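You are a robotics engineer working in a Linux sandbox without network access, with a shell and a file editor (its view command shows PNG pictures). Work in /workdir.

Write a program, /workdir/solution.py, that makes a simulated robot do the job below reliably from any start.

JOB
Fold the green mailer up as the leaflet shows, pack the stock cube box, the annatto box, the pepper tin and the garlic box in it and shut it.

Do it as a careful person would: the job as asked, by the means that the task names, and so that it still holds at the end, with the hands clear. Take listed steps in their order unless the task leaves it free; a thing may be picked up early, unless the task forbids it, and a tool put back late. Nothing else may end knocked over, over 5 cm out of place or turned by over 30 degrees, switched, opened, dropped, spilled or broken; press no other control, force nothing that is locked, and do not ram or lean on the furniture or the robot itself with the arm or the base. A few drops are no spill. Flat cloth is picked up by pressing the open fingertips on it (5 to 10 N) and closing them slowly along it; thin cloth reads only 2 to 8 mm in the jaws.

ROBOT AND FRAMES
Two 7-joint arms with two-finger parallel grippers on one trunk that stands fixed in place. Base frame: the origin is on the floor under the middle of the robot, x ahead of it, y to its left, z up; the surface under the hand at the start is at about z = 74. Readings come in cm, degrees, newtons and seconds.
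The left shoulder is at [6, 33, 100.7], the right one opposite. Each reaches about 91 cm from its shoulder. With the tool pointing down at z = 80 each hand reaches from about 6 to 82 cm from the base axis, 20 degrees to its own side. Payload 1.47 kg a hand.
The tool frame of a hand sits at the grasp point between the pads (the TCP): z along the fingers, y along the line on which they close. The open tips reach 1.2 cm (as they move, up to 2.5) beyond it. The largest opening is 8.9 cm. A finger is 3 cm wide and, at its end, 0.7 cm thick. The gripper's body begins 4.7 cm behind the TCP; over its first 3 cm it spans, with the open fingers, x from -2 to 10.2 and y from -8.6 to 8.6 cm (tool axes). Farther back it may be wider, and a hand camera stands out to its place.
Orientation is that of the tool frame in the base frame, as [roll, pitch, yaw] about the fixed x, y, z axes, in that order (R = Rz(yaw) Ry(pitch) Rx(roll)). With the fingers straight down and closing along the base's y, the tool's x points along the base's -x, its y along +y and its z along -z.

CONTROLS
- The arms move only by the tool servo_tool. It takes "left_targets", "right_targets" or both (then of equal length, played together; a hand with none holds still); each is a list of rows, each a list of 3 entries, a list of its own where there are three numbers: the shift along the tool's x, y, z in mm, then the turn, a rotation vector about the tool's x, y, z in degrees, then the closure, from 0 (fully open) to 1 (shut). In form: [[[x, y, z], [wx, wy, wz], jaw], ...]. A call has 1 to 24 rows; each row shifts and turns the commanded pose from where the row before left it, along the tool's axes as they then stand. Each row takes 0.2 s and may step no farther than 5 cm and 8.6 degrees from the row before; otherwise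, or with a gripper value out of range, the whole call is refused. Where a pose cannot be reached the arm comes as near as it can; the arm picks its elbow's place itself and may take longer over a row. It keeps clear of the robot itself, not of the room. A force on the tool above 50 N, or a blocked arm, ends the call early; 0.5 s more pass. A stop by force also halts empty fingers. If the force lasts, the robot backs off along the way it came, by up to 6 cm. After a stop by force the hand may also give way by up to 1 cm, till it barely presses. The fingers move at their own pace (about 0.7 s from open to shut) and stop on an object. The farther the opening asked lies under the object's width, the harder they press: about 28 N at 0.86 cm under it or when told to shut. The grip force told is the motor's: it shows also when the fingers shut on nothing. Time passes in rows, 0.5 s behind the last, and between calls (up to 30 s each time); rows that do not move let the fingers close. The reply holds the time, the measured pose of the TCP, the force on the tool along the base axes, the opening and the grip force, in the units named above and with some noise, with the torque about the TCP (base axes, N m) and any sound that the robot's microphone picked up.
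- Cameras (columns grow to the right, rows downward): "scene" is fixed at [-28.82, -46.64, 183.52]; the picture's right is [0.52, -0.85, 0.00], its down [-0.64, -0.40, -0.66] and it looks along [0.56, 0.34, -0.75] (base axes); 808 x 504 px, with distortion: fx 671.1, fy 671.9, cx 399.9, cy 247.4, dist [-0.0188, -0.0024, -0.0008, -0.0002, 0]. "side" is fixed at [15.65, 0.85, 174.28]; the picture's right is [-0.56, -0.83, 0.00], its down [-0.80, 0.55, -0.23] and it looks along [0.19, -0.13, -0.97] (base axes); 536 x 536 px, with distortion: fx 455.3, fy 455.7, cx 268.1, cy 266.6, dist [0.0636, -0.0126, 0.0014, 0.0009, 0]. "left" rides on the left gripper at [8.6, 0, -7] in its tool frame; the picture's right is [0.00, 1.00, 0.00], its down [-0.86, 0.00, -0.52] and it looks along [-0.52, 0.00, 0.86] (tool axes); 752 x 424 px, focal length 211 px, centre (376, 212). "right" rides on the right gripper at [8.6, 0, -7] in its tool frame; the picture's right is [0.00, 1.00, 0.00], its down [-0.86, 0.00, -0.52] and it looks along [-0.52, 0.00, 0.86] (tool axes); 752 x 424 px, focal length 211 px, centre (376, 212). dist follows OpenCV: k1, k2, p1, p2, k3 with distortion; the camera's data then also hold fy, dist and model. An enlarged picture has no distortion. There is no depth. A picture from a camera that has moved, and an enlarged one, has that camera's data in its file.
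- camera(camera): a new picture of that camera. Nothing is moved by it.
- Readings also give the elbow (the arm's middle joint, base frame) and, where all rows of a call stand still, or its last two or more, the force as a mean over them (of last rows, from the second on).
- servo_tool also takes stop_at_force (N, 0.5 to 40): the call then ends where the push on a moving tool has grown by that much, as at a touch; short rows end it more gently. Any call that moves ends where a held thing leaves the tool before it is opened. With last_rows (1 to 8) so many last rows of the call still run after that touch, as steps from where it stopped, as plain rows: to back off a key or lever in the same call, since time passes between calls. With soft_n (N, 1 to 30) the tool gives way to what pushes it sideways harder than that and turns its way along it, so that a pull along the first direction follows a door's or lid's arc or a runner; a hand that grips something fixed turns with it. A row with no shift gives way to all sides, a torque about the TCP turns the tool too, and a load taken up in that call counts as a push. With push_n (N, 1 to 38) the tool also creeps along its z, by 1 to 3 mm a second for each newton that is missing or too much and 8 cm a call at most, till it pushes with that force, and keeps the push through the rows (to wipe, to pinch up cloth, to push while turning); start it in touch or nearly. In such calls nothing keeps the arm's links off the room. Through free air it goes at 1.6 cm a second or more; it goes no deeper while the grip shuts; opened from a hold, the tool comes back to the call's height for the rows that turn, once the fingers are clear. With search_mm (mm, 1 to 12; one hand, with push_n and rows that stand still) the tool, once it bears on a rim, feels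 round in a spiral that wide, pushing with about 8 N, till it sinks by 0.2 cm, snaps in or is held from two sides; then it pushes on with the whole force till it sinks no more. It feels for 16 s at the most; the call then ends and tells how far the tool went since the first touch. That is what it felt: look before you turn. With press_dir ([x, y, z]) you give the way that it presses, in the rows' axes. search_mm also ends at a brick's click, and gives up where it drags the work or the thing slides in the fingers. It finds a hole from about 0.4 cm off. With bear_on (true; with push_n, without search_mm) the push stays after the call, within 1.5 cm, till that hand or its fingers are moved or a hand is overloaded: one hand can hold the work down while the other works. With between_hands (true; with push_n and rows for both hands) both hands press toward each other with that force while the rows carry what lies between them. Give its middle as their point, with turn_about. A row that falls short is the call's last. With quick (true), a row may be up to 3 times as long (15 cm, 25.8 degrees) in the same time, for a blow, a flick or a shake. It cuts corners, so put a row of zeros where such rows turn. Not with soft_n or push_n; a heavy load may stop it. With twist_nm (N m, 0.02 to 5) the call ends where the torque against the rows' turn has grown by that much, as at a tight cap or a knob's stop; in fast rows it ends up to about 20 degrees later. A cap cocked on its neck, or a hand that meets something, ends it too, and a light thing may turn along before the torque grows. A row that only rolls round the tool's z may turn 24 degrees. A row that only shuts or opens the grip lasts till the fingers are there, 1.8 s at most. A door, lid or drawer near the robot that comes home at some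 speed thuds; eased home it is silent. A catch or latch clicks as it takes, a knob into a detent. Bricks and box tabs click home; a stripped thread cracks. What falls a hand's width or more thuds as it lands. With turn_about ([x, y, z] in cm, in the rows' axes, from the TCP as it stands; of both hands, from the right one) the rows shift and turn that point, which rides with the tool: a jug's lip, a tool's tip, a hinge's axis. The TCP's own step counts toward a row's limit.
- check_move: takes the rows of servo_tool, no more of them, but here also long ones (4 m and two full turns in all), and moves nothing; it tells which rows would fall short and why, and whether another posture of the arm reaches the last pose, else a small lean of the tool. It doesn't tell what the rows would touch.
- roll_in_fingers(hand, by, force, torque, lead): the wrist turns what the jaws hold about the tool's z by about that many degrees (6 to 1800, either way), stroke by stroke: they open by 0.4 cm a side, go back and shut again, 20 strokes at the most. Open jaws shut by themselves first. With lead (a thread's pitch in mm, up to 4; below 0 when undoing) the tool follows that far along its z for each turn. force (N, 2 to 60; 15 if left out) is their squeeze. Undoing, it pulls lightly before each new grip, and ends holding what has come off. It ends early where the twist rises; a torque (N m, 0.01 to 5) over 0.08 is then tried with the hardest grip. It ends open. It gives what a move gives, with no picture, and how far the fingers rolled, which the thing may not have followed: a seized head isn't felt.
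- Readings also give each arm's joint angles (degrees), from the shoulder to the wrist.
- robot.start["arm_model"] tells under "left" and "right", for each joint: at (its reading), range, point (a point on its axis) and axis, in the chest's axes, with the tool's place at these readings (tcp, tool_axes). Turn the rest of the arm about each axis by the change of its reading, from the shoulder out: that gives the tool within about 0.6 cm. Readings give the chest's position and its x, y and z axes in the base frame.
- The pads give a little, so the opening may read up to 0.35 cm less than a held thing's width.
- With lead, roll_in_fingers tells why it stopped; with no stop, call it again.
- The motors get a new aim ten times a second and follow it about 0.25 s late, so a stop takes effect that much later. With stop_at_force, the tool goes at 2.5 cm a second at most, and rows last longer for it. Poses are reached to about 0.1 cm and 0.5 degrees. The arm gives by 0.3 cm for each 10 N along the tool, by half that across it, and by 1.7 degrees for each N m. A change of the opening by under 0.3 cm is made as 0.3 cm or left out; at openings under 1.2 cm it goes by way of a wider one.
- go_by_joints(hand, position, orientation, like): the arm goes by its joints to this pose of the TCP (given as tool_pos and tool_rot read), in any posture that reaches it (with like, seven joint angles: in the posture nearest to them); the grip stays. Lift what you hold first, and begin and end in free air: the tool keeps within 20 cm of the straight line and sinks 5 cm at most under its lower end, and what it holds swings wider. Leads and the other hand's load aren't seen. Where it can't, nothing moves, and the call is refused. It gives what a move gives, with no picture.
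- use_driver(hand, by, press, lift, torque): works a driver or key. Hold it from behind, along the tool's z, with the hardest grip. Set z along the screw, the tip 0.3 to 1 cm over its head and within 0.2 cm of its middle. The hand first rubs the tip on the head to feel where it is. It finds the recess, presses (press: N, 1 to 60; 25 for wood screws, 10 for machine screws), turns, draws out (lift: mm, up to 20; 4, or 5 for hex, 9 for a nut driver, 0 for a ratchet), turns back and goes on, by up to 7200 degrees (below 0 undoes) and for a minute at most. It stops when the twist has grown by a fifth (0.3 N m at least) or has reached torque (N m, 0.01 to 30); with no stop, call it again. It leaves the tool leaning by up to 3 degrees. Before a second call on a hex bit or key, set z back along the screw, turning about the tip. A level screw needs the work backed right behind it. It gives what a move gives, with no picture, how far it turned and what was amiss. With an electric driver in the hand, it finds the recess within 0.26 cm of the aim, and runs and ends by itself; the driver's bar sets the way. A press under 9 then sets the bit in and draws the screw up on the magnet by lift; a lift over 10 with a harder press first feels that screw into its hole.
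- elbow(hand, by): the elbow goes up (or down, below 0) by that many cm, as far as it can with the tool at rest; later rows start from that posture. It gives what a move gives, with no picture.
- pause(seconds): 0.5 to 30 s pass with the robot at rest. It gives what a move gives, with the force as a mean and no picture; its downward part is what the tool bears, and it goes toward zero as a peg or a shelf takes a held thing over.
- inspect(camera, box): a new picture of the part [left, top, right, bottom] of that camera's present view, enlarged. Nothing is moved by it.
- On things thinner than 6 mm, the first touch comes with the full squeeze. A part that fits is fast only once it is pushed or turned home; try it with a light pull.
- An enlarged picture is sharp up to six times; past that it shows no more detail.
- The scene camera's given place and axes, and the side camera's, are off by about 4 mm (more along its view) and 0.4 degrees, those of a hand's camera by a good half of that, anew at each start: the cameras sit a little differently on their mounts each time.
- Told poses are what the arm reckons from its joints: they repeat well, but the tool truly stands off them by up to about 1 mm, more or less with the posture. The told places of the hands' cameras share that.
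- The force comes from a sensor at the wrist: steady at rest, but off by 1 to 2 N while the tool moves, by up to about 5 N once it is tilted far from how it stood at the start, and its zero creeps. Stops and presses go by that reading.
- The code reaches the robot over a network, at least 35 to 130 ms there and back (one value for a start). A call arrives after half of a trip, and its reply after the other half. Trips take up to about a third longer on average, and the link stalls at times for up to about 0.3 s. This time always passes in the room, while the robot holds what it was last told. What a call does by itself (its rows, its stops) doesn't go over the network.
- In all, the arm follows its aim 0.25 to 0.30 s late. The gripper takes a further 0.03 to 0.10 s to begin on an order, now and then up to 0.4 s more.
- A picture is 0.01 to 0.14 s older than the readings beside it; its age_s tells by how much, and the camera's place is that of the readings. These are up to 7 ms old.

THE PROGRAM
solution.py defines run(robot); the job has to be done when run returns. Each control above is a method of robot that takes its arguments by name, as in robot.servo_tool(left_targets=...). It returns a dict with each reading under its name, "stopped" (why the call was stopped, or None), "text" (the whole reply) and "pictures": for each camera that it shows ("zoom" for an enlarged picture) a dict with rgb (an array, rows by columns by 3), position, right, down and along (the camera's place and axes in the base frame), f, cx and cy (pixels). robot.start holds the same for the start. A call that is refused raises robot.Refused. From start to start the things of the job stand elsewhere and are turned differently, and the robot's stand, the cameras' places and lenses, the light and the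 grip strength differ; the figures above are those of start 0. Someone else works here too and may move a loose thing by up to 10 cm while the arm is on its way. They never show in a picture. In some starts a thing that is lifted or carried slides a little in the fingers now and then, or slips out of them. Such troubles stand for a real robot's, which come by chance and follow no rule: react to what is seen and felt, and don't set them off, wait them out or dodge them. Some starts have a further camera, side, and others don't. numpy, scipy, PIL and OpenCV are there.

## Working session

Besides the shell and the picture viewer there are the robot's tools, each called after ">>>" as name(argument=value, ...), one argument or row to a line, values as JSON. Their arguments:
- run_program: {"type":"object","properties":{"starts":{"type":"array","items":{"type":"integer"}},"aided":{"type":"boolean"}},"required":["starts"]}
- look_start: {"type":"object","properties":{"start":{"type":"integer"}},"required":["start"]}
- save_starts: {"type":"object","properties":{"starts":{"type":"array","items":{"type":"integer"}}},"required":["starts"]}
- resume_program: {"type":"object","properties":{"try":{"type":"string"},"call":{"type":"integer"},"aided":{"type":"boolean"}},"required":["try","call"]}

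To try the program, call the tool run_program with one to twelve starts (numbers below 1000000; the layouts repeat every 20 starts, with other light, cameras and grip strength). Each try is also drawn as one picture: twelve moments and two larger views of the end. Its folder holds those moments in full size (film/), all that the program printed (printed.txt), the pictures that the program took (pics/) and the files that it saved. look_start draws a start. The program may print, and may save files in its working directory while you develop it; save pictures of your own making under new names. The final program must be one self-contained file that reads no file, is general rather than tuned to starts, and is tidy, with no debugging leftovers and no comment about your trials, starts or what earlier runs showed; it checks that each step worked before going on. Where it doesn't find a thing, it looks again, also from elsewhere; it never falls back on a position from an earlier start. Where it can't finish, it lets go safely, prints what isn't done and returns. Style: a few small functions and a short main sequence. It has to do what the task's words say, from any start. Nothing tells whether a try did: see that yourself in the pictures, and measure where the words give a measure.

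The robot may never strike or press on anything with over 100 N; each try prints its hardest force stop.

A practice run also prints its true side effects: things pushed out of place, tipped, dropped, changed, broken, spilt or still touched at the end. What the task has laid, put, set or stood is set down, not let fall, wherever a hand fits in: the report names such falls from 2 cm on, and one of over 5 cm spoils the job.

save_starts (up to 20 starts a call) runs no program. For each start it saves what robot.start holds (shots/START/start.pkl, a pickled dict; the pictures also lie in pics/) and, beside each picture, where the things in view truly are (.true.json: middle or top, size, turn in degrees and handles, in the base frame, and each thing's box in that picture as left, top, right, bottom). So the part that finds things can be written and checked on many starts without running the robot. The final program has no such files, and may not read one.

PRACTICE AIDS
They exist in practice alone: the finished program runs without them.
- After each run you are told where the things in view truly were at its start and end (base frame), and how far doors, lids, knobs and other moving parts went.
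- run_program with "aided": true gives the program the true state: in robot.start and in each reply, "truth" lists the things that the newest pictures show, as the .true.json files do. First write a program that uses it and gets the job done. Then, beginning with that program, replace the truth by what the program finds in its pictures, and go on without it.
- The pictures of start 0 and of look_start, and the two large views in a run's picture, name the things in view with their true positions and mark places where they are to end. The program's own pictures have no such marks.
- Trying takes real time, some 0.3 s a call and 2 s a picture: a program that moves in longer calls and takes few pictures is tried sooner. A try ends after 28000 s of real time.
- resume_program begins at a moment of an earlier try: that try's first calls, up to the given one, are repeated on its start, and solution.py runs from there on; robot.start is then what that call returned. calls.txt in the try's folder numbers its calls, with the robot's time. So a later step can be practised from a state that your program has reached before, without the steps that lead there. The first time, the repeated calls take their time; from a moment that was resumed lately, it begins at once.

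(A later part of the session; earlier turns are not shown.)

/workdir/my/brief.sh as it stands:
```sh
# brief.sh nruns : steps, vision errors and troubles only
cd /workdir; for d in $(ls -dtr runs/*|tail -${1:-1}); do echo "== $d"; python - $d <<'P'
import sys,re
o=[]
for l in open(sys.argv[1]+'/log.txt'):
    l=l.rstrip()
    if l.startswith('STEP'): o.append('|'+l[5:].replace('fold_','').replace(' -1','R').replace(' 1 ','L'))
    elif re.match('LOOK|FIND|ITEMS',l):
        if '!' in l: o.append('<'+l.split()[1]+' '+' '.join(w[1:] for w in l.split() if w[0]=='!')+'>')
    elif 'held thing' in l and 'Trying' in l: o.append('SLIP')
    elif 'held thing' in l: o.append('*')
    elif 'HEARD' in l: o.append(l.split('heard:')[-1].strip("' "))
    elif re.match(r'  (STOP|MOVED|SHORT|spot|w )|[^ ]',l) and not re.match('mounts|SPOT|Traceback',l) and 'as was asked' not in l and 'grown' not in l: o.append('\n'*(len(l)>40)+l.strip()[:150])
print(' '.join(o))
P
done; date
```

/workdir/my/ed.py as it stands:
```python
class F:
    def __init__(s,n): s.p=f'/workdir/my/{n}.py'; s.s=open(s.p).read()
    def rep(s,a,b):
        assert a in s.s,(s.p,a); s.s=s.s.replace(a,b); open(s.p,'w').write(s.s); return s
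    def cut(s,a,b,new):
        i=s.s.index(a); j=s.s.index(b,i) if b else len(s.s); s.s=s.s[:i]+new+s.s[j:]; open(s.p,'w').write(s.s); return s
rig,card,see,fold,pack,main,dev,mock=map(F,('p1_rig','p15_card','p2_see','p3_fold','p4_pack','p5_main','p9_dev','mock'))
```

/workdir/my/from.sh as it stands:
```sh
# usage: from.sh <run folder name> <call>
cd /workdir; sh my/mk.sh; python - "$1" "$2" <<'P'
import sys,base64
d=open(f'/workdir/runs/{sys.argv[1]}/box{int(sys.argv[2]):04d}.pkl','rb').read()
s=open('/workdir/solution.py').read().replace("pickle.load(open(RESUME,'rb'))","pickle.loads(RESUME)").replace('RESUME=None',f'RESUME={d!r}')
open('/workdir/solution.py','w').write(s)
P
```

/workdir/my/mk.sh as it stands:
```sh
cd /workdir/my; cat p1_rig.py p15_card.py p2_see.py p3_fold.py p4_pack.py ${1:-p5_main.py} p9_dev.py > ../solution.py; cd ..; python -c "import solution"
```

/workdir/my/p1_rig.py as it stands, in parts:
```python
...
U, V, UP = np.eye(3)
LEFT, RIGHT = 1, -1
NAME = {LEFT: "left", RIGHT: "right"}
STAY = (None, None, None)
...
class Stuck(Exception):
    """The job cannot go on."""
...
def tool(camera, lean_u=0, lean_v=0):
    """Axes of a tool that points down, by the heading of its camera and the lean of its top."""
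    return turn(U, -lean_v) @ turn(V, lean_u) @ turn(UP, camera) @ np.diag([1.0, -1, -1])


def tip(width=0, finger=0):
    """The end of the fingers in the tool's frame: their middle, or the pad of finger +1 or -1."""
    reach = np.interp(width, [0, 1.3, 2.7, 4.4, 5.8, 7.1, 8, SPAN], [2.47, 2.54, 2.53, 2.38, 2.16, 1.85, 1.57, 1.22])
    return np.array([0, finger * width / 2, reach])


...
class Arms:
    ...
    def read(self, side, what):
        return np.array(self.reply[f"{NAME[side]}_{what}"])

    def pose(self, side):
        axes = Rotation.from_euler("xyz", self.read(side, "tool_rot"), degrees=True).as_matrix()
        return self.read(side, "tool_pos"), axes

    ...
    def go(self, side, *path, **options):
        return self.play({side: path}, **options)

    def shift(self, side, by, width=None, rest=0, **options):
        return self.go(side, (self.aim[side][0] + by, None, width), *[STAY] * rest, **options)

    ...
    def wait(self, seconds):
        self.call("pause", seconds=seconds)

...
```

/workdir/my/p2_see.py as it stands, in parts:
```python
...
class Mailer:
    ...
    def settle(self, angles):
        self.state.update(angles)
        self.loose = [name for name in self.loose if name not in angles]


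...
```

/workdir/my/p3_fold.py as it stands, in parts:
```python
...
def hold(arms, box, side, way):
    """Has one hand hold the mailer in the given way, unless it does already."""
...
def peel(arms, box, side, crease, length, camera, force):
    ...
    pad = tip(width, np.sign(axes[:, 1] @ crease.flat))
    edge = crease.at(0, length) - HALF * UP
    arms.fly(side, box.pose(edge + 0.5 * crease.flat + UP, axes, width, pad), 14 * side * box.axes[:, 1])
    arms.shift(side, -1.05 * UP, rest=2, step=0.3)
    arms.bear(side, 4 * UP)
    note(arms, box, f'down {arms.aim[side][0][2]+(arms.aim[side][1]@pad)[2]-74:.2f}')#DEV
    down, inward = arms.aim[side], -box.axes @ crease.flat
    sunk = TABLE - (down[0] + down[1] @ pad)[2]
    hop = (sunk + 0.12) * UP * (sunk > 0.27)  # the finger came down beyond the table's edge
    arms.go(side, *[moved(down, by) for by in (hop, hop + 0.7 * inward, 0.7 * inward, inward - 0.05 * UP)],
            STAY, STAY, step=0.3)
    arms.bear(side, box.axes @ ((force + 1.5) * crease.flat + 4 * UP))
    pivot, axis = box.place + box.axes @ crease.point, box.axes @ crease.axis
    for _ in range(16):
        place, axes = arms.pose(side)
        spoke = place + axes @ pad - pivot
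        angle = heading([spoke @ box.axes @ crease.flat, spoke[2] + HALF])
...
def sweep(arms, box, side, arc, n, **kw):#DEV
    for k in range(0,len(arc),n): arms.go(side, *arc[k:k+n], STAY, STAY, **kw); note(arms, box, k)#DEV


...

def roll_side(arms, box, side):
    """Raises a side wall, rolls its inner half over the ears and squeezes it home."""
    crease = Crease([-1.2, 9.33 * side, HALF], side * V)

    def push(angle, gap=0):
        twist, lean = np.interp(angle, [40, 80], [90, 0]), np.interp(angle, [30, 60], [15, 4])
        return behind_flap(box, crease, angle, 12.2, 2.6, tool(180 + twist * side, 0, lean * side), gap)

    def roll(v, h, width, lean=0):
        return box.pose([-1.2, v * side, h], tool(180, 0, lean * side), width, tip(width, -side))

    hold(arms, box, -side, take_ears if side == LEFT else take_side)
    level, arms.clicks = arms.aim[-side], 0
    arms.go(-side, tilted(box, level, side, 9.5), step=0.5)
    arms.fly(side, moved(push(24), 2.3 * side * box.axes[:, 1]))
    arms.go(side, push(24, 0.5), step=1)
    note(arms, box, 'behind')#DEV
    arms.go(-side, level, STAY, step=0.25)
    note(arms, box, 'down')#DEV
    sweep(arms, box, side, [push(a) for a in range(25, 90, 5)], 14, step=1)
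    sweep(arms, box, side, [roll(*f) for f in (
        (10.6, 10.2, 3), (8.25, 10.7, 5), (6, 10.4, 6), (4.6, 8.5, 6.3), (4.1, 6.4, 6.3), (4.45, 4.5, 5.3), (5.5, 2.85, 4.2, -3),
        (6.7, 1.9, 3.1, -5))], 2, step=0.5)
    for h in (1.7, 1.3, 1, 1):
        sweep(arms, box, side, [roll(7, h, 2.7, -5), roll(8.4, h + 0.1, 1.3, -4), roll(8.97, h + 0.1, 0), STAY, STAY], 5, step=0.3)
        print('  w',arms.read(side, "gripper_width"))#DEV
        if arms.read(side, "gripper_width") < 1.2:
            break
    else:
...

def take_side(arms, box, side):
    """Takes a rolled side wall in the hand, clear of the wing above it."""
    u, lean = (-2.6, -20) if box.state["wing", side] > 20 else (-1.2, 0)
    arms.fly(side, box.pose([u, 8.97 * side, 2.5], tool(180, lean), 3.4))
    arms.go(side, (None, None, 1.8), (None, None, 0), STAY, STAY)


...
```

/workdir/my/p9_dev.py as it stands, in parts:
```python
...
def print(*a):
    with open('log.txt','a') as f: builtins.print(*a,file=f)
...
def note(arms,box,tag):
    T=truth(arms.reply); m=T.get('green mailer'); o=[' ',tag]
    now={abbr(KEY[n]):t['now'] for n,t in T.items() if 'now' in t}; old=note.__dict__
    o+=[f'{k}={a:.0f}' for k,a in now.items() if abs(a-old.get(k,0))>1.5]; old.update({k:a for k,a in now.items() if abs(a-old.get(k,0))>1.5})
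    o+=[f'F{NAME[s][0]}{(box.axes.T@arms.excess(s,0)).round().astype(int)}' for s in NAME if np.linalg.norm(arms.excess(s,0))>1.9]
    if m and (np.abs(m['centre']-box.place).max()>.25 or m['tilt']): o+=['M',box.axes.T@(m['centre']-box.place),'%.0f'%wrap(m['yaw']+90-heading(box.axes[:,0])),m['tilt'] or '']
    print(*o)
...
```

```bash
cd /workdir/my && export OMP_NUM_THREADS=1 OPENBLAS_NUM_THREADS=1; python - <<'E'
from ed import *
fold.cut('''    def roll(v, h, width, lean=0):''','    hold(arms, box, -side, take_ears if','')
fold.rep('''def roll_side(arms''','''def astride(box, side, v, h, width, lean=0):
    """The pose of a hand astride a side wall, by the place of its inner fingertip."""
    return box.pose([-1.2, v * side, h], tool(180, 0, lean * side), width, tip(width, -side))


def roll_side(arms''').rep('rolls its inner half over the ears and squeezes it home.','and rolls its inner half over the ears.')
fold.cut('''    sweep(arms, box, side, [roll(*f) for f in (''','def take_side','''    roll = [astride(box, side, *figures) for figures in (
        (10.6, 10.2, 3), (8.25, 10.7, 5), (6, 10.4, 6), (4.6, 8.5, 6.3), (4.1, 6.4, 6.3), (4.45, 4.5, 5.3),
        (5.5, 2.85, 4.2, -3), (6.7, 1.9, 3.1, -5))]
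    sweep(arms, box, side, roll, 8, step=0.5)
    if side == LEFT:
        arms.go(RIGHT, (None, None, 1.3), *[STAY] * 5, (None, None, 0), *[STAY] * 3)  # lets the ears sink
        note(arms, box, 'regrip')#DEV
    for _ in range(4):
        squeeze_side(arms, box, side)
        press_side(arms, box, side)
        if arms.clicks:
            return box.settle({(panel, side): 90 for panel in ("outer", "top", "inner", "front ear", "back ear")})
    raise Stuck(f"the tabs of the {NAME[side]} wall do not click home")


def squeeze_side(arms, box, side):
    """Squeezes a rolled side wall flat, so that its tabs come over their slots."""
    if not arms.go(side, astride(box, side, 7, 1.7, 2.7, -5), step=0.5, stop_at_force=12):
        raise Stuck(f"the {NAME[side]} wall has sprung open")
    for h in (1.7, 1.3, 1):
        arms.go(side, astride(box, side, 7, h, 2.7, -5), astride(box, side, 8.4, h + 0.1, 1.3, -4),
                astride(box, side, 8.97, h + 0.1, 0), STAY, STAY, STAY, step=0.3)
        print('  w',arms.read(side, "gripper_width")); note(arms, box, 'shut')#DEV
        if arms.read(side, "gripper_width") < 1.2:
            break
    arms.shift(side, -0.5 * UP, step=0.3)
    arms.wait(10)
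    note(arms, box, 'dragged')#DEV
    arms.go(side, astride(box, side, 7.7, 2, 2.6), STAY, STAY)
    note(arms, box, 'open')#DEV


def press_side(arms, box, side):
    """Presses on top of a rolled side wall, to click its tabs home."""
    clear = astride(box, side, 7.2, 7, 3)
    above, home = (box.pose([-0.3, 8.75 * side, h], tool(180, -6)) for h in (7, 5.3))
    arms.go(side, clear, step=2)
    arms.go(side, above, STAY, home, STAY, STAY, STAY, above, clear, step=0.6)


''')
fold.rep("(sunk + 0.12)","(sunk + 0.04)")
E
cd ..; sh my/from.sh 065_start21 291
```

```text
(no output)
```

>>> resume_program(
  try="065_start21",
  call=291,
  aided=true,
)

```text
start 21: the program ran to its end; ended at 1338 s after 368 calls; force stops 0; side effects: none; picture: runs/066_start21/film.png
truly, at the start (base frame, cm): green mailer middle [31.7, 15.5, 74.1], turned -80.0 degrees; stock cube box middle [37.3, -19.4, 75.8], turned -75.0 degrees; green mailer inside top [32.1, 15.5, 74.3], turned -80.0 degrees; annatto box middle [43.9, -17.2, 75.8], turned -82.0 degrees; pepper tin middle [50.9, -16.5, 75.8], turned -76.0 degrees; garlic box middle [57.6, -14.3, 75.8], turned -80.0 degrees; seasoning board middle [48.1, -16.7, 75.6], turned -78.0 degrees; green mailer back wall middle [39.9, 17.0, 74.1], turned to -0.0 degrees (shut 90.0, open 0.0); green mailer lid middle [47.9, 18.4, 74.1], turned to -0.0 degrees (shut 90.0, open 0.0); green mailer right lid wing middle [49.8, 8.3, 74.1], turned to 0.0 degrees (shut 90.0, open 0.0); green mailer right back ear middle [41.8, 5.8, 74.1], turned to 0.0 degrees (shut 90.0, open 0.0); green mailer tuck flap middle [55.6, 19.9, 74.1], turned to -0.0 degrees (shut 90.0, open 0.0); green mailer left lid wing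 middle [46.1, 28.6, 74.1], turned to 0.0 degrees (shut 90.0, open 0.0); green mailer left back ear middle [37.7, 28.1, 74.1], turned to 0.0 degrees (shut 90.0, open 0.0); green mailer right outer wall middle [34.0, 3.4, 74.1], turned to -0.0 degrees (shut 90.0, open 0.0); green mailer right inner wall middle [35.1, -2.9, 74.1], turned to 0.0 degrees (shut 90.0, open 0.0)
truly, at the end (base frame, cm): green mailer middle [34.5, 16.6, 74.1], turned -75.0 degrees; stock cube box middle [34.9, 19.6, 75.1], turned 15.0 degrees; green mailer inside top [34.9, 16.7, 74.3], turned -75.0 degrees; annatto box middle [36.1, 13.7, 75.1], turned 15.0 degrees; pepper tin middle [36.3, 13.8, 76.8], turned 15.0 degrees; garlic box middle [33.9, 19.3, 76.8], turned -166.0 degrees; green mailer left wall top middle [32.3, 25.3, 80.0], turned to 83.9 degrees (shut 90.0, open 0.0); green mailer right wall top middle [36.8, 7.8, 80.0], turned to 82.8 degrees (shut 90.0, open 0.0); green mailer left lid wing middle [32.5, 24.3, 77.8], turned to 94.4 degrees (shut 90.0, open 0.0); green mailer left outer wall middle [32.2, 25.6, 77.1], turned to 89.5 degrees (shut 90.0, open 0.0); green mailer left inner wall middle [32.4, 24.9, 77.2], turned to 95.3 degrees (shut 90.0, open 0.0); green mailer left back ear middle [35.1, 26.0, 76.9], turned to 89.5 degrees (shut 90.0, open 0.0); green mailer left front ear middle [29.3, 24.5, 77.0], turned to 89.5 degrees (shut 90.0, open 0.0); green mailer right front ear middle [33.8, 7.1, 77.0], turned to 89.5 degrees (shut 90.0, open 0.0); green mailer right lid wing middle [36.5, 8.8, 77.8], turned to 94.0 degrees (shut 90.0, open 0.0); green mailer right outer wall middle [36.9, 7.5, 77.1], turned to 89.6 degrees (shut 90.0, open 0.0)
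truly, parts that move: green mailer back wall turns from 90 (shut) to 0 (open) degrees: -0 at the start, -0.1 to 145.7 on the way, 91.3 at the end; green mailer lid turns from 90 (shut) to 0 (open) degrees: -0 at the start, -7 to 89.6 on the way, 89.5 at the end; green mailer right lid wing turns from 90 (shut) to 0 (open) degrees: 0 at the start, 0 to 158.5 on the way, 94 at the end; green mailer right back ear turns from 90 (shut) to 0 (open) degrees: 0 at the start, -22.2 to 152 on the way, 89.5 at the end; green mailer tuck flap turns from 90 (shut) to 0 (open) degrees: -0 at the start, -0 to 116.6 on the way, 90.1 at the end; green mailer left lid wing turns from 90 (shut) to 0 (open) degrees: 0 at the start, 0 to 159.2 on the way, 94.4 at the end; green mailer left back ear turns from 90 (shut) to 0 (open) degrees: 0 at the start, -9.7 to 155 on the way, 89.5 at the end; green mailer right outer wall turns from 90 (shut) to 0 (open) degrees: -0 at the start, -2 to 90.4 on the way, 89.6 at the end
```

```bash
cd /workdir; sh my/brief.sh 1; d=$(ls -dtr runs/*|tail -1); sed -n '/roll_side/,/fold_wing/p;/crease_tuck/,$p' $d/log.txt | grep -v -e LOOK -e STOP | sed -e 's/  */ /g' | cut -c1-80 | tr '\n' ';'
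```

```text
== runs/066_start21
|291 roll_side 1 w 0.94 click, click |316 roll_sideR w 0.97 click, click |361 wingR <375 y+0.2> |375 wing 1 |422 put_in stock cube box 3 set 0.8 |478 put_in annatto box -3 set 0.8 |512 put_in pepper tin -3 set 2.4 |546 put_in garlic box 3 set 2.5 spot garlic  0.50 [-0.5 -0.6] 7 |580 lower_lid |598 crease_tuck <627 lid+3.9 tuck-7.8> |627 tuck_in * DONE
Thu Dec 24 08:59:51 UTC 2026
STEP 291 roll_side 1; behind Rfe=90 Rbe=90 Ro=9 front=83 Fr[0 0 3] M [-0. -0.2 1.6] 0 9; down Li=6 Ro=1 Lt=6 Lo=12 back=87 Fr[ 0 -1 3]; 0 Lo=79 Lfe=91 Fr[ 0 -1 3]; 0 Li=64 Lt=90 Lo=90 Lbe=92; regrip; w 0.94; shut Li=110 Lt=70 Lbe=90 Fl[-1 1 5]; dragged Fl[-4 1 17]; open Li=106 Lt=73; HEARD 310 'heard: click, click';STEP 316 roll_side -1; behind Lt=86 Li=95 front=88 M [-0.2 0.1 1.6] -0 9; down Ri=6 Rt=7 Ro=12 M [-0.1 -0.1 0.3] -0 1; 0 Ro=80 back=88; 0 Ri=53 Rt=99 Ro=90 Fr[ 0 -1 2]; w 0.97; shut Ri=109 Rt=72 Fl[0 2 0] Fr[-1 -3 6]; dragged Ri=101 Rt=79 Fl[0 3 0] Fr[-3 -4 12]; open; HEARD 355 'heard: click, click';STEP 361 fold_wing -1;STEP 598 crease_tuck; backed lid=57 Fl[ 3 0 16]; -8.55 tuck=48 front=91 lid=86 Fl[ 3 0 15] Fr[-5 0 1]; 0 tuck=97 lid=60 Fl[ 4 0 15] Fr[-3 -1 0]; 0 tuck=56 lid=54 Fl[ 4 0 15];STEP 627 tuck_in; 0 lid=58 Fl[ 4 0 14]; 1 tuck=69 lid=61 Fl[ 4 0 14]; 2 tuck=85 lid=58 Fl[ 4 0 13] Fr[-4 0 1]; 3 tuck=98 lid=55 Fl[ 5 0 13] Fr[-5 0 0]; 4 tuck=117 lid=58 Fl[ 5 0 13] Fr[-5 0 1]; 5 tuck=112 lid=72 Fl[ 4 0 13] Fr[-3 0 0]; 6 tuck=103 Fl[ 4 0 13]; 0 lid=90 tuck=90 front=89 Fl[ 3 0 13]; held Fl[ 3 0 13];DONE;
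```

```bash
cd /workdir && sh my/mk.sh && wc -l solution.py my/p*.py && cat my/p1_rig.py my/p15_card.py
```

```text
  1285 solution.py
    56 my/p15_card.py
   215 my/p1_rig.py
   169 my/p1_rig_055.py
   244 my/p2_see.py
   232 my/p2_see_063.py
    53 my/p2_truth.py
    53 my/p2_truth_055.py
   418 my/p3_fold.py
   341 my/p3_fold_055.py
   191 my/p4_pack.py
    70 my/p5_main.py
    91 my/p9_dev.py
  3418 total
"""Fold the green mailer, pack the four seasonings in it and shut it.

Lengths are in cm, angles in degrees, forces in newtons. The mailer's frame lies on the table under the
middle of its floor: u points to the lid, v to the left, h up.
"""
import re
from contextlib import suppress

import cv2
import numpy as np
from scipy.spatial.distance import cdist
from scipy.spatial.transform import Rotation

U, V, UP = np.eye(3)
LEFT, RIGHT = 1, -1
NAME = {LEFT: "left", RIGHT: "right"}
STAY = (None, None, None)
HALF = 0.15  # half of the card's thickness
SPAN = 8.88  # the largest opening of the jaws
TABLE = 74
ALOFT = TABLE + 29  # the hands clear the standing lid at this height


class Failed(Exception):
    """A step did not work, but may be tried again."""


class Stuck(Exception):
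    """The job cannot go on."""


def turn(axis, angle):
    return Rotation.from_rotvec(np.asarray(axis) * angle, degrees=True).as_matrix()


def wrap(angle, period=360):
    return (angle + period / 2) % period - period / 2


def heading(vector):
    return np.degrees(np.arctan2(vector[1], vector[0]))


def tool(camera, lean_u=0, lean_v=0):
    """Axes of a tool that points down, by the heading of its camera and the lean of its top."""
    return turn(U, -lean_v) @ turn(V, lean_u) @ turn(UP, camera) @ np.diag([1.0, -1, -1])


def tip(width=0, finger=0):
    """The end of the fingers in the tool's frame: their middle, or the pad of finger +1 or -1."""
    reach = np.interp(width, [0, 1.3, 2.7, 4.4, 5.8, 7.1, 8, SPAN], [2.47, 2.54, 2.53, 2.38, 2.16, 1.85, 1.57, 1.22])
    return np.array([0, finger * width / 2, reach])


def moved(pose, by):
    return pose[0] + by, *pose[1:]


def drawn_back(pose, by):
    return moved(pose, -by * pose[1][:, 2])


def aloft(pose):
    return moved(pose, max(ALOFT - pose[0][2], 0) * UP)


def between(start, end, step):
    """Poses (position, axes, opening) that lead from one pose to another, a row apart."""
    spin = Rotation.from_matrix(start[1].T @ end[1]).as_rotvec(degrees=True)
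    rows = int(max(np.linalg.norm(end[0] - start[0]) / step, np.linalg.norm(spin) / 8)) + 1
    return [(start[0] + (end[0] - start[0]) * t, start[1] @ turn(spin, t), start[2] + (end[2] - start[2]) * t)
            for t in np.linspace(0, 1, rows + 1)[1:]]


class Arms:
    """Moves the hands through poses in the base frame, and keeps track of what they were last told."""

    def __init__(self, robot):
        self.robot, self.reply, self.clicks = robot, robot.start, 0
        chest = np.array(robot.start["chest position"])
        self.shoulder = {s: chest + robot.start["arm_model"][NAME[s]]["point"][0] for s in NAME}
        self.aim = {s: (*self.pose(s), float(self.read(s, "gripper_width"))) for s in NAME}
        self.zero = {s: np.zeros(3) for s in NAME}
        self.holds = {}  # the way in which a hand holds something
        self.load = None  # the thing that the right hand carries

    def call(self, control, **details):
        try:
            self.reply = {**self.reply, **getattr(self.robot, control)(**details)}
        except self.robot.Refused as why:
            raise Failed(why) from why
        self.clicks += self.reply["text"].count("click")
        return self.reply

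    def read(self, side, what):
        return np.array(self.reply[f"{NAME[side]}_{what}"])

    def pose(self, side):
        axes = Rotation.from_euler("xyz", self.read(side, "tool_rot"), degrees=True).as_matrix()
        return self.read(side, "tool_pos"), axes

    def sync(self):
        self.aim = {s: (*self.pose(s), self.aim[s][2]) for s in NAME}

    def rows(self, side, poses):
        return [[(a[1].T @ (b[0] - a[0]) * 10).tolist(),
                 Rotation.from_matrix(a[1].T @ b[1]).as_rotvec(degrees=True).tolist(),
                 float(np.clip(1 - b[2] / SPAN, 0, 1))] for a, b in zip([self.aim[side]] + poses, poses)]

    def play(self, paths, step=4.5, **options):
        """Runs each hand through its poses; None keeps a part of a pose. False if a touch ended the move."""
        poses = {}
        for side, path in paths.items():
            poses[side], last = [], self.aim[side]
            for pose in path:
                pose = tuple(old if new is None else new for old, new in zip(last, pose))
                poses[side] += between(last, pose, step)
                last = pose
        count = max(map(len, poses.values()))
        poses = {s: p + p[-1:] * (count - len(p)) for s, p in poses.items()}
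        for first in range(0, count, 24):
            part = {s: p[first:first + 24] for s, p in poses.items()}
            self.call("servo_tool", **{f"{NAME[s]}_targets": self.rows(s, part[s]) for s in part}, **options)
            self.aim.update({s: p[-1] for s, p in part.items()})
            stopped = self.reply["stopped"]
            if stopped:
                wanted = self.aim
                self.sync()
                if "held thing" in stopped and not self.load:
                    done = first + int((re.findall(r"row (\d+)", stopped) or [1])[0]) - 1
                    return self.play({s: poses[s][done:] if s in poses else [wanted[s]] for s in NAME}, **options)
                if "as was asked" in stopped:
                    return False
                raise Failed(stopped)
            for side in part:
                if f"{NAME[side]} hand out of reach" in self.reply["text"]:
                    self.catch_up(side)
        return True

    def catch_up(self, side):
        """Brings a hand that fell short on its way to where it should have ended, if need be with another elbow."""
        goal = self.aim[side]
        for by in (0, -3, 6):
            print('  SHORT',by,re.search(r".*out of reach.*", self.reply["text"])[0][55:200],self.read(side,'joint angles').round())#DEV
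            if by:
                self.call("elbow", hand=NAME[side], by=by)
            self.aim[side] = (*self.pose(side), goal[2])
            rows = self.rows(side, between(self.aim[side], goal, 1))
            self.call("servo_tool", **{f"{NAME[side]}_targets": rows[:24]})
            if "out of reach" not in self.reply["text"] and len(rows) <= 24:
                self.aim[side] = goal
                return
        self.aim[side] = (*self.pose(side), goal[2])
        if np.linalg.norm(goal[0] - self.aim[side][0]) > 0.6:
            raise Failed(f"the {NAME[side]} hand cannot reach")

    def go(self, side, *path, **options):
        return self.play({side: path}, **options)

    def shift(self, side, by, width=None, rest=0, **options):
        return self.go(side, (self.aim[side][0] + by, None, width), *[STAY] * rest, **options)

    def rise(self, side):
        now = self.aim[side]
        if now[0][2] < ALOFT - 1:
            self.go(side, moved(now, min(7, ALOFT - now[0][2]) * UP), self.handy(side, aloft(now)))

    def fly(self, side, goal, aside=0):
        """Goes over everything to a pose, and down to it with care; the first part of the way down may lie aside."""
        self.swing(side, aloft(moved(goal, aside)))
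        above = moved(goal, min(7, self.aim[side][0][2] - goal[0][2]) * UP)
        self.go(side, (None, None, goal[2]), moved(above, aside), above)
        if not self.go(side, goal, step=0.5, stop_at_force=7):
            raise Failed("the hand met something on its way down")
        self.go(side, STAY, STAY)
        self.zero[side] = self.read(side, "contact_force")

    def excess(self, side, force):
        """By how much the force on the hand, since its last flight, is over the one given."""
        return self.read(side, "contact_force") - self.zero[side] - force

    def bear(self, side, force, tries=4):
        """Moves a hand that touches something until it feels the given force."""
        for _ in range(tries):
            excess = self.excess(side, force)
            if np.linalg.norm(excess) < 0.14 * np.linalg.norm(force):
                break
            self.shift(side, excess * [0.045, 0.045, 0.035], rest=2, step=0.3)

    def wait(self, seconds):
        self.call("pause", seconds=seconds)

    def wrist(self, side, pose):
        """The level way from the shoulder to the wrist."""
        return (pose[0] - 24 * pose[1][:, 2] - self.shoulder[side]) * [1, 1, 0]

    def handy(self, side, pose):
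        way = self.wrist(side, pose)
        return moved(pose, way * (np.clip(1, *np.divide([26, 62], np.linalg.norm(way))) - 1))

    def swing(self, side, goal):
        """Goes by the joints to a pose, or as near as is handy. This leaves the elbow up and the wrist unwound."""
        self.rise(side)
        goal = self.handy(side, goal)
        bearing = heading(self.wrist(side, goal))
        twist = wrap(side * (heading(goal[1][:, 0]) - bearing))
        like = [-side * bearing, -10, 0, 120, 0, 70, -170 if side == LEFT and twist > 158 else twist]
        self.call("go_by_joints", hand=NAME[side], position=goal[0].tolist(), like=[float(q) for q in like],
                  orientation=Rotation.from_matrix(goal[1]).as_euler("xyz", degrees=True).tolist())
        self.aim[side] = (*goal[:2], self.aim[side][2])
        if self.reply["stopped"]:
            self.sync()
            raise Failed(self.reply["stopped"])


class Crease:
    """A crease in the mailer's frame: a point on it, the way its flap runs when flat, and the way it folds."""

    def __init__(self, point, flat, fold=UP):
        self.point, self.flat, self.fold = np.array(point, float), flat, fold
        self.axis = np.cross(flat, fold)

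    def along(self, angle):
        return turn(self.axis, angle) @ self.flat

    def at(self, angle, radius, behind=0):
        return self.point + radius * self.along(angle) - behind * self.along(angle + 90)


def die_cut():
    """The flat blank: each panel's parent, crease and outline."""
    def panel(parent, way, outline, mirror=None):
        outline = np.array(outline, float)
        if mirror:
            outline = np.r_[outline, outline[::-1] * mirror]
        outline = np.c_[outline, np.full(len(outline), HALF)]
        return parent, Crease(outline[0], way), outline

    panels = {
        "floor": panel(None, U, [(-5.4, 9.33), (5.4, 9.33)], (1, -1)),
        "front": panel("floor", -U, [(-5.4, 9), (-11.17, 9), (-11.17, 1.05), (-10.4, 0.72), (-10.12, 0.1)], (1, -1)),
        "back": panel("floor", U, [(5.4, 9), (11.21, 9)], (1, -1)),
        "lid": panel("back", U, [(11.21, 8.21), (21.66, 8.21)], (1, -1)),
        "tuck": panel("lid", U, [(21.66, 7.7), (24.45, 7.7), (25.6, 7.4), (26.45, 6.55), (26.75, 5.4)], (1, -1))}
    for side in NAME:
        def beside(parent, outline, mirror=None, end=1):
            return panel(parent, side * V, np.array(outline) * [end, side], mirror)

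        for wall, end in (("front", -1), ("back", 1)):
            panels[f"{wall} ear", side] = beside(wall, [(5.7, 9), (5.7, 13.6), (6.05, 13.95), (9.4, 13.95),
                                                        (10.8, 11.5), (10.95, 9)], end=end)
        panels["outer", side] = beside("floor", [(5.52, 9.33), (5.52, 15.12)], (-1, 1))
        panels["top", side] = beside(("outer", side), [(5.13, 15.12), (5.13, 15.83)], (-1, 1))
        panels["inner", side] = beside(("top", side), [(5.1, 15.83), (4.8, 21.37)], (-1, 1))
        panels["wing", side] = beside("lid", [(11.45, 8.21), (12.1, 9.9), (13.8, 11.8), (15.85, 13.05),
                                              (19.2, 13.05), (20.9, 8.21)])
    return panels


PANELS = die_cut()


def folded(angles):
    """The rotation and shift that take each panel from the flat blank to its place."""
    frames = {None: (np.eye(3), np.zeros(3))}
    for name, (parent, crease, _) in PANELS.items():
        spin, (axes, shift) = turn(crease.axis, angles.get(name, 0)), frames[parent]
        frames[name] = axes @ spin, shift + axes @ (crease.point - spin @ crease.point)
    return frames
```

```bash
cd /workdir && cat my/p2_see.py
```

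```text
def rim(outline, spacing):
    """Points along a flat outline, and the outward direction at each."""
    points, ways = [], []
    for a, b in zip(outline, np.roll(outline, -1, 0)):
        length = np.linalg.norm(b - a)
        way, count = np.cross(b - a, UP) / length, round(length / spacing)
        points += [a + (b - a) * (k + 0.5) / count for k in range(count)]
        ways += [way * np.sign(way @ (a - outline.mean(0)))] * count
    return np.array(points), np.array(ways)


RIMS = {name: rim(outline, 0.8) for name, (_, _, outline) in PANELS.items()}
PRINT = rim(np.array([(12.2, 7.2, 0), (20.65, 7.2, 0), (20.65, -7.2, 0), (12.2, -7.2, 0)]), 0.8)  # on the lid
PLACE = {"x": 3, "y": 3, "heading": 10}  # how far a fit may expect each to be off


class Mailer:
    """What is known of the mailer: its place, the angles of its creases and the errors of the cameras' mounts."""

    def __init__(self):
        self.state = dict.fromkeys([*PLACE, *PANELS], 0.0)
        self.loose = ["back", "front", "lid"]  # the panels that any step may move
        self.hoped = {}  # the angles that the present step aims at
        self.home = None  # where the blank lay

    @property
    def place(self):
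        return np.array([self.state["x"], self.state["y"], TABLE])

    @property
    def axes(self):
        return turn(UP, self.state["heading"])

    def pose(self, point, axes, width=0, at=None):
        """The hand's pose in the base frame, with its tip or another of its points at a point of the mailer."""
        axes = self.axes @ axes
        return self.place + self.axes @ point - axes @ (tip(width) if at is None else at), axes, width

    def settle(self, angles):
        self.state.update(angles)
        self.loose = [name for name in self.loose if name not in angles]


class View:
    """A picture, with how green each pixel is, how well lit, and how much redder and yellower than the table."""

    def __init__(self, camera, picture):
        self.camera, self.picture = camera, picture
        self.rgb = cv2.GaussianBlur(picture["rgb"].astype(np.float32), (0, 0), 0.7)
        red, green, blue = cv2.split(self.rgb)
        self.excess = np.minimum(green - red, 1.5 * (green - blue))
        ratio = self.excess / (green + 10)
        self.green = np.clip(1.6 * ratio / np.median(np.r_[ratio[ratio > 0.13], 0.3]) - 0.2, 0, 1)
        self.lit = np.clip(self.rgb.max(2) / 15 - 2.5, 0, 1)
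        tint = -np.diff(np.log(self.rgb + 15), axis=2)
        grey = (np.abs(tint) < 0.13).all(2) & (green > 80)
        self.tint = tint - np.median(np.r_[tint[grey], [[0, 0]]], axis=0)

    def lens(self, state):
        error = np.array([state.get((self.camera, k), 0) for k in range(6)])
        axes = np.array([self.picture[way] for way in ("right", "down", "along")]).T
        return self.picture["position"] + axes @ error[:3], axes @ turn(error[3:], 1)

    def pixels(self, points, state):
        place, axes = self.lens(state)
        rays = (points - place) @ axes
        middle = [self.picture["cx"] - 0.5, self.picture["cy"] - 0.5]
        return self.picture["f"] * rays[..., :2] / np.maximum(rays[..., 2:], 0.1) + middle


def sample(image, pixels):
    return cv2.remap(image, pixels.astype(np.float32), None, cv2.INTER_LINEAR, borderMode=cv2.BORDER_REPLICATE)


def rims(state, view):
    """Points on the rims of the faces turned to a camera and on the lid's print, with their ways out and up."""
    frames, spin, place = folded(state), turn(UP, state["heading"]), np.array([state["x"], state["y"], TABLE])
    frames = {name: (spin @ axes, spin @ shift + place) for name, (axes, shift) in frames.items()}
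    eye, parts = view.lens(state)[0], []
    for name, (flat, out) in [*RIMS.items(), ("lid", PRINT)]:
        axes, shift = frames[name]
        up = np.where(flat[:, 2:], np.sign((eye - shift) @ axes[:, 2] - HALF), -1) * UP
        parts.append(np.array([flat + flat[:, 2:] * up + shift @ axes, out, up]) @ axes.T)
    return *np.concatenate(parts, 1), frames


def edges(state, view):
    """The rims in a picture: their pixels, ways out and widths, and which lie against the room or against card."""
    points, ways, ups, frames = rims(state, view)
    eye, pixels = view.lens(state)[0], view.pixels(points, state)
    out, along, under = (view.pixels(points + HALF * way, state) - pixels for way in (ways, np.cross(ways, ups), -ups))
    across = along[:, ::-1] * [1, -1] / (np.linalg.norm(along, axis=1, keepdims=True) + 1e-9)
    out = across * np.sign((across * out).sum(1, keepdims=True))
    sight, card = ((pixels > 0) & (pixels < view.green.shape[::-1])).all(1), np.zeros(view.green.shape, np.uint8)
    for name, (_, _, outline) in PANELS.items():
        axes, shift = frames[name]
        cv2.fillPoly(card, [np.int32(view.pixels(outline @ axes.T + shift, state).round())], 1)
        start, ends = (eye - shift) @ axes - HALF * UP, (points - shift) @ axes - HALF * UP
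        through = start + (ends - start) * (start[2] / (start[2] - ends[:, 2:] + 1e-9))
        inside = ((through > outline.min(0)) & (through < outline.max(0)))[:, :2].all(1)
        sight &= ~(inside & (start[2] * ends[:, 2] < 0))
    backed = sample(card, (pixels + 2.5 * out)[None])[0] > 0
    return pixels, out, (under * out).sum(1), sight & ~backed, sight & backed


def match(state, view, reach):
    """For each point of the rims: where its edge or line is in a picture, how clearly, and whether it is missing."""
    pixels, out, width, free, backed = edges(state, view)
    printed = np.arange(len(pixels)) >= len(pixels) - len(PRINT[0])
    offsets = np.arange(-reach - 2.5, reach + 2.6, 0.5)
    lines = pixels[:, None] + (offsets + (width * backed * ~printed)[:, None])[..., None] * out[:, None]
    green, excess = sample(view.green, lines), np.maximum(sample(view.excess, lines), 0)
    edge, line = green[:, 2:-8] - green[:, 8:-2], np.minimum(green[:, :-10], green[:, 10:]) - green[:, 5:-5]
    offsets, lined = offsets[5:-5], backed & (printed | (width > 0.2))
    signal = (free[:, None] * (edge - 0.25) + lined[:, None] * (line - 0.1)) * (1 - (offsets / (reach + 1)) ** 2)
    weight = np.maximum(np.where(free[:, None], excess[:, 4:-6] - excess[:, 6:-4], line), 1e-6) ** 2
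    weight *= np.abs(offsets - offsets[signal.argmax(1), None]) < 1.6
    offset = weight @ offsets / weight.sum(1)
    found, clear = pixels + offset[:, None] * out, np.maximum(signal.max(1), 0)
    seen = np.flatnonzero(clear)
    rivals = (cdist(found[seen], found[seen]) < 4) & (out[seen] @ out[seen].T > 0.7)
    claim = np.exp(-2 * np.abs(offset[seen]))
    clear[seen] *= claim / (rivals @ claim)  # rims that meet the same edge share it
    return found, out, clear, (1 - green.max(1)) * sample(view.lit, lines).mean(1) * (free | backed)


def merit(state, views, reach=3):
    return sum(clear.sum() - 0.5 * missing.sum() for *_, clear, missing in (match(state, v, reach) for v in views))


def refine(state, views, spreads):
    """Fits the named values to the edges in the pictures by robust least squares."""
    first, spread = np.array([state.get(key, 0) for key in spreads]), np.array(list(spreads.values()))
    values = first.astype(float)
    for reach in (6, 4, 3, 2, 2):
        state = {**state, **dict(zip(spreads, values))}
        rows, misses = [np.diag(1 / spread)], [(first - values) / spread]
        for view in views:
            found, out, clear, _ = match(state, view, reach)
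            pixels, *moves = (view.pixels(rims(near, view)[0], near)
                              for near in [state] + [{**state, key: state[key] + 0.01} for key in spreads])
            miss = ((found - pixels) * out).sum(1)
            weight = clear / np.hypot(1, 3 * miss / reach)
            rows.append((((moves - pixels) * out).sum(2) * 100 * weight).T)
            misses.append(miss * weight)
        values += np.linalg.lstsq(np.concatenate(rows), np.concatenate(misses), rcond=None)[0]
    return {**state, **dict(zip(spreads, values))}


def search(state, maps, inside, outside, span, swing, step):
    """The place near a given one where some points fall on a colour and others beside it, and how well they do."""
    grid = np.arange(-span, span + step / 2, step)
    places = np.array([(state["x"] + x, state["y"] + y, TABLE) for x in grid for y in grid])
    pace = np.degrees(step / np.linalg.norm(inside[:, :2], axis=1).mean())
    best = -1, state
    for angle in state["heading"] + pace * np.arange(-(swing // pace), swing // pace + 1):
        on, off = (np.mean([sample(colour, view.pixels(places[:, None] + points @ turn(UP, angle).T, state)).mean(1)
                            for view, colour in maps], 0) for points in (inside, outside))
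        k = np.argmax(on - off)
        if on[k] - off[k] > best[0]:
            best = on[k] - off[k], {**state, "x": places[k, 0], "y": places[k, 1], "heading": wrap(angle)}
    return best


def relocate(state, views, span, swing):
    """Looks for the mailer, folded as it is, round about its last place."""
    frames = folded(state)
    for step in (2, 0.5):
        inside, outside = (np.concatenate([(flat + by * out)[::4] @ frames[name][0].T + frames[name][1]
                                           for name, (flat, out) in RIMS.items()]) for by in (-0.6 * step, 0.6 * step))
        state = search(state, [(view, view.green) for view in views], inside, outside, span, swing, step)[1]
        span, swing = 2, 10
    return state


def survey(state, views, worked, loose):
    """Tries all angles for the panels that were worked on, and those near the last ones for the loose panels."""
    for name in dict.fromkeys([*loose, *worked]):
        step = 2.5 if name in ("back", "lid") else 5
        angles = [angle for angle in np.arange(-4 * step, 81 + 6 * step, step)
                  if name in worked or abs(angle - state[name]) < 18]
        state = max(({**state, name: angle} for angle in [state[name], *angles]),
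                    key=lambda guess: merit(guess, views, 4) - 0.02 * abs(guess[name] - state[name]))
    return state


def park(arms, side, place, facing=0):
    """Lifts a hand to its own side of a place, which its camera then sees between the open fingers."""
    place = place + turn(UP, facing) @ [0, 21 * side, 0]
    goal = arms.handy(side, aloft((place, tool(facing + 90 * side), SPAN)))
    if np.abs(arms.aim[side][1] - goal[1]).max() > 0.2 or arms.aim[side][0][2] < ALOFT - 1:
        arms.swing(side, goal)
    arms.go(side, goal, STAY)


def snap(arms, camera):
    return View(camera, arms.call("camera", camera=camera)["pictures"][camera])


def look(arms, box):
    """Measures the mailer anew with the cameras of the hands that are free."""
    views = []
    for side in sorted(NAME.keys() - arms.holds, key=lambda s: arms.aim[s][0][2]):
        for u in (6 + 3 * side, -8 + 3 * side):
            park(arms, side, box.place + u * box.axes[:, 0], box.state["heading"])
            views.append(snap(arms, NAME[side]))
    measure(box, views)
    return views


def measure(box, views):
    """Fits the mailer to the pictures, whether or not the last step worked and the mailer stayed in its place."""
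    spreads = {**PLACE, **dict.fromkeys([*box.loose, *box.hoped], 4)}
    if len(views) > 2:
        spreads.update({(view.camera, k): 0.04 for view in views for k in (3, 4)})  # keeps the two cameras agreed
    guesses = [{**box.state, **box.hoped}] + [box.state] * bool(box.hoped)
    elsewhere = [relocate(guess, views, 12, 40) for guess in guesses]
    guesses += [guess for guess in elsewhere if any(abs(guess[k] - box.state[k]) > PLACE[k] / 3 for k in PLACE)]
    guesses += [survey(guess, views, box.hoped, box.loose) for guess in guesses]
    box.state = max((refine(guess, views, spreads) for guess in guesses), key=lambda state: merit(state, views))
    box.hoped = {}


def find_mailer(arms, box):
    """Finds the flat blank, and learns from it how the hand cameras sit on their mounts."""
    for middle in ((42, 12), (50, 25), (50, -10)):
        for side in (LEFT, RIGHT)[::1 if middle[1] > 0 else -1]:
            park(arms, side, np.array([*middle, TABLE]))
        views = [snap(arms, camera) for camera in NAME.values()]
        box.state = refine(relocate({**box.state, "x": 44, "y": middle[1]}, views, 30, 180), views, PLACE)
        if merit(box.state, views) > 50:
            break
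    else:
        raise Failed("the mailer was not found")
    for side in NAME:
        for u, v, h, camera in ((6, 8, 16, 90), (16, 17, 22, 20), (-3, 21, 29, 90)):
            arms.swing(side, box.pose([u, v * side, h], tool(camera * side), at=np.zeros(3)))
            arms.go(side, STAY)
            views.append(snap(arms, NAME[side]))
    mounts = {(camera, k): 0.25 for camera in NAME.values() for k in range(6)}
    box.state = refine(box.state, views, {**PLACE, **mounts})
    box.home = box.place
```

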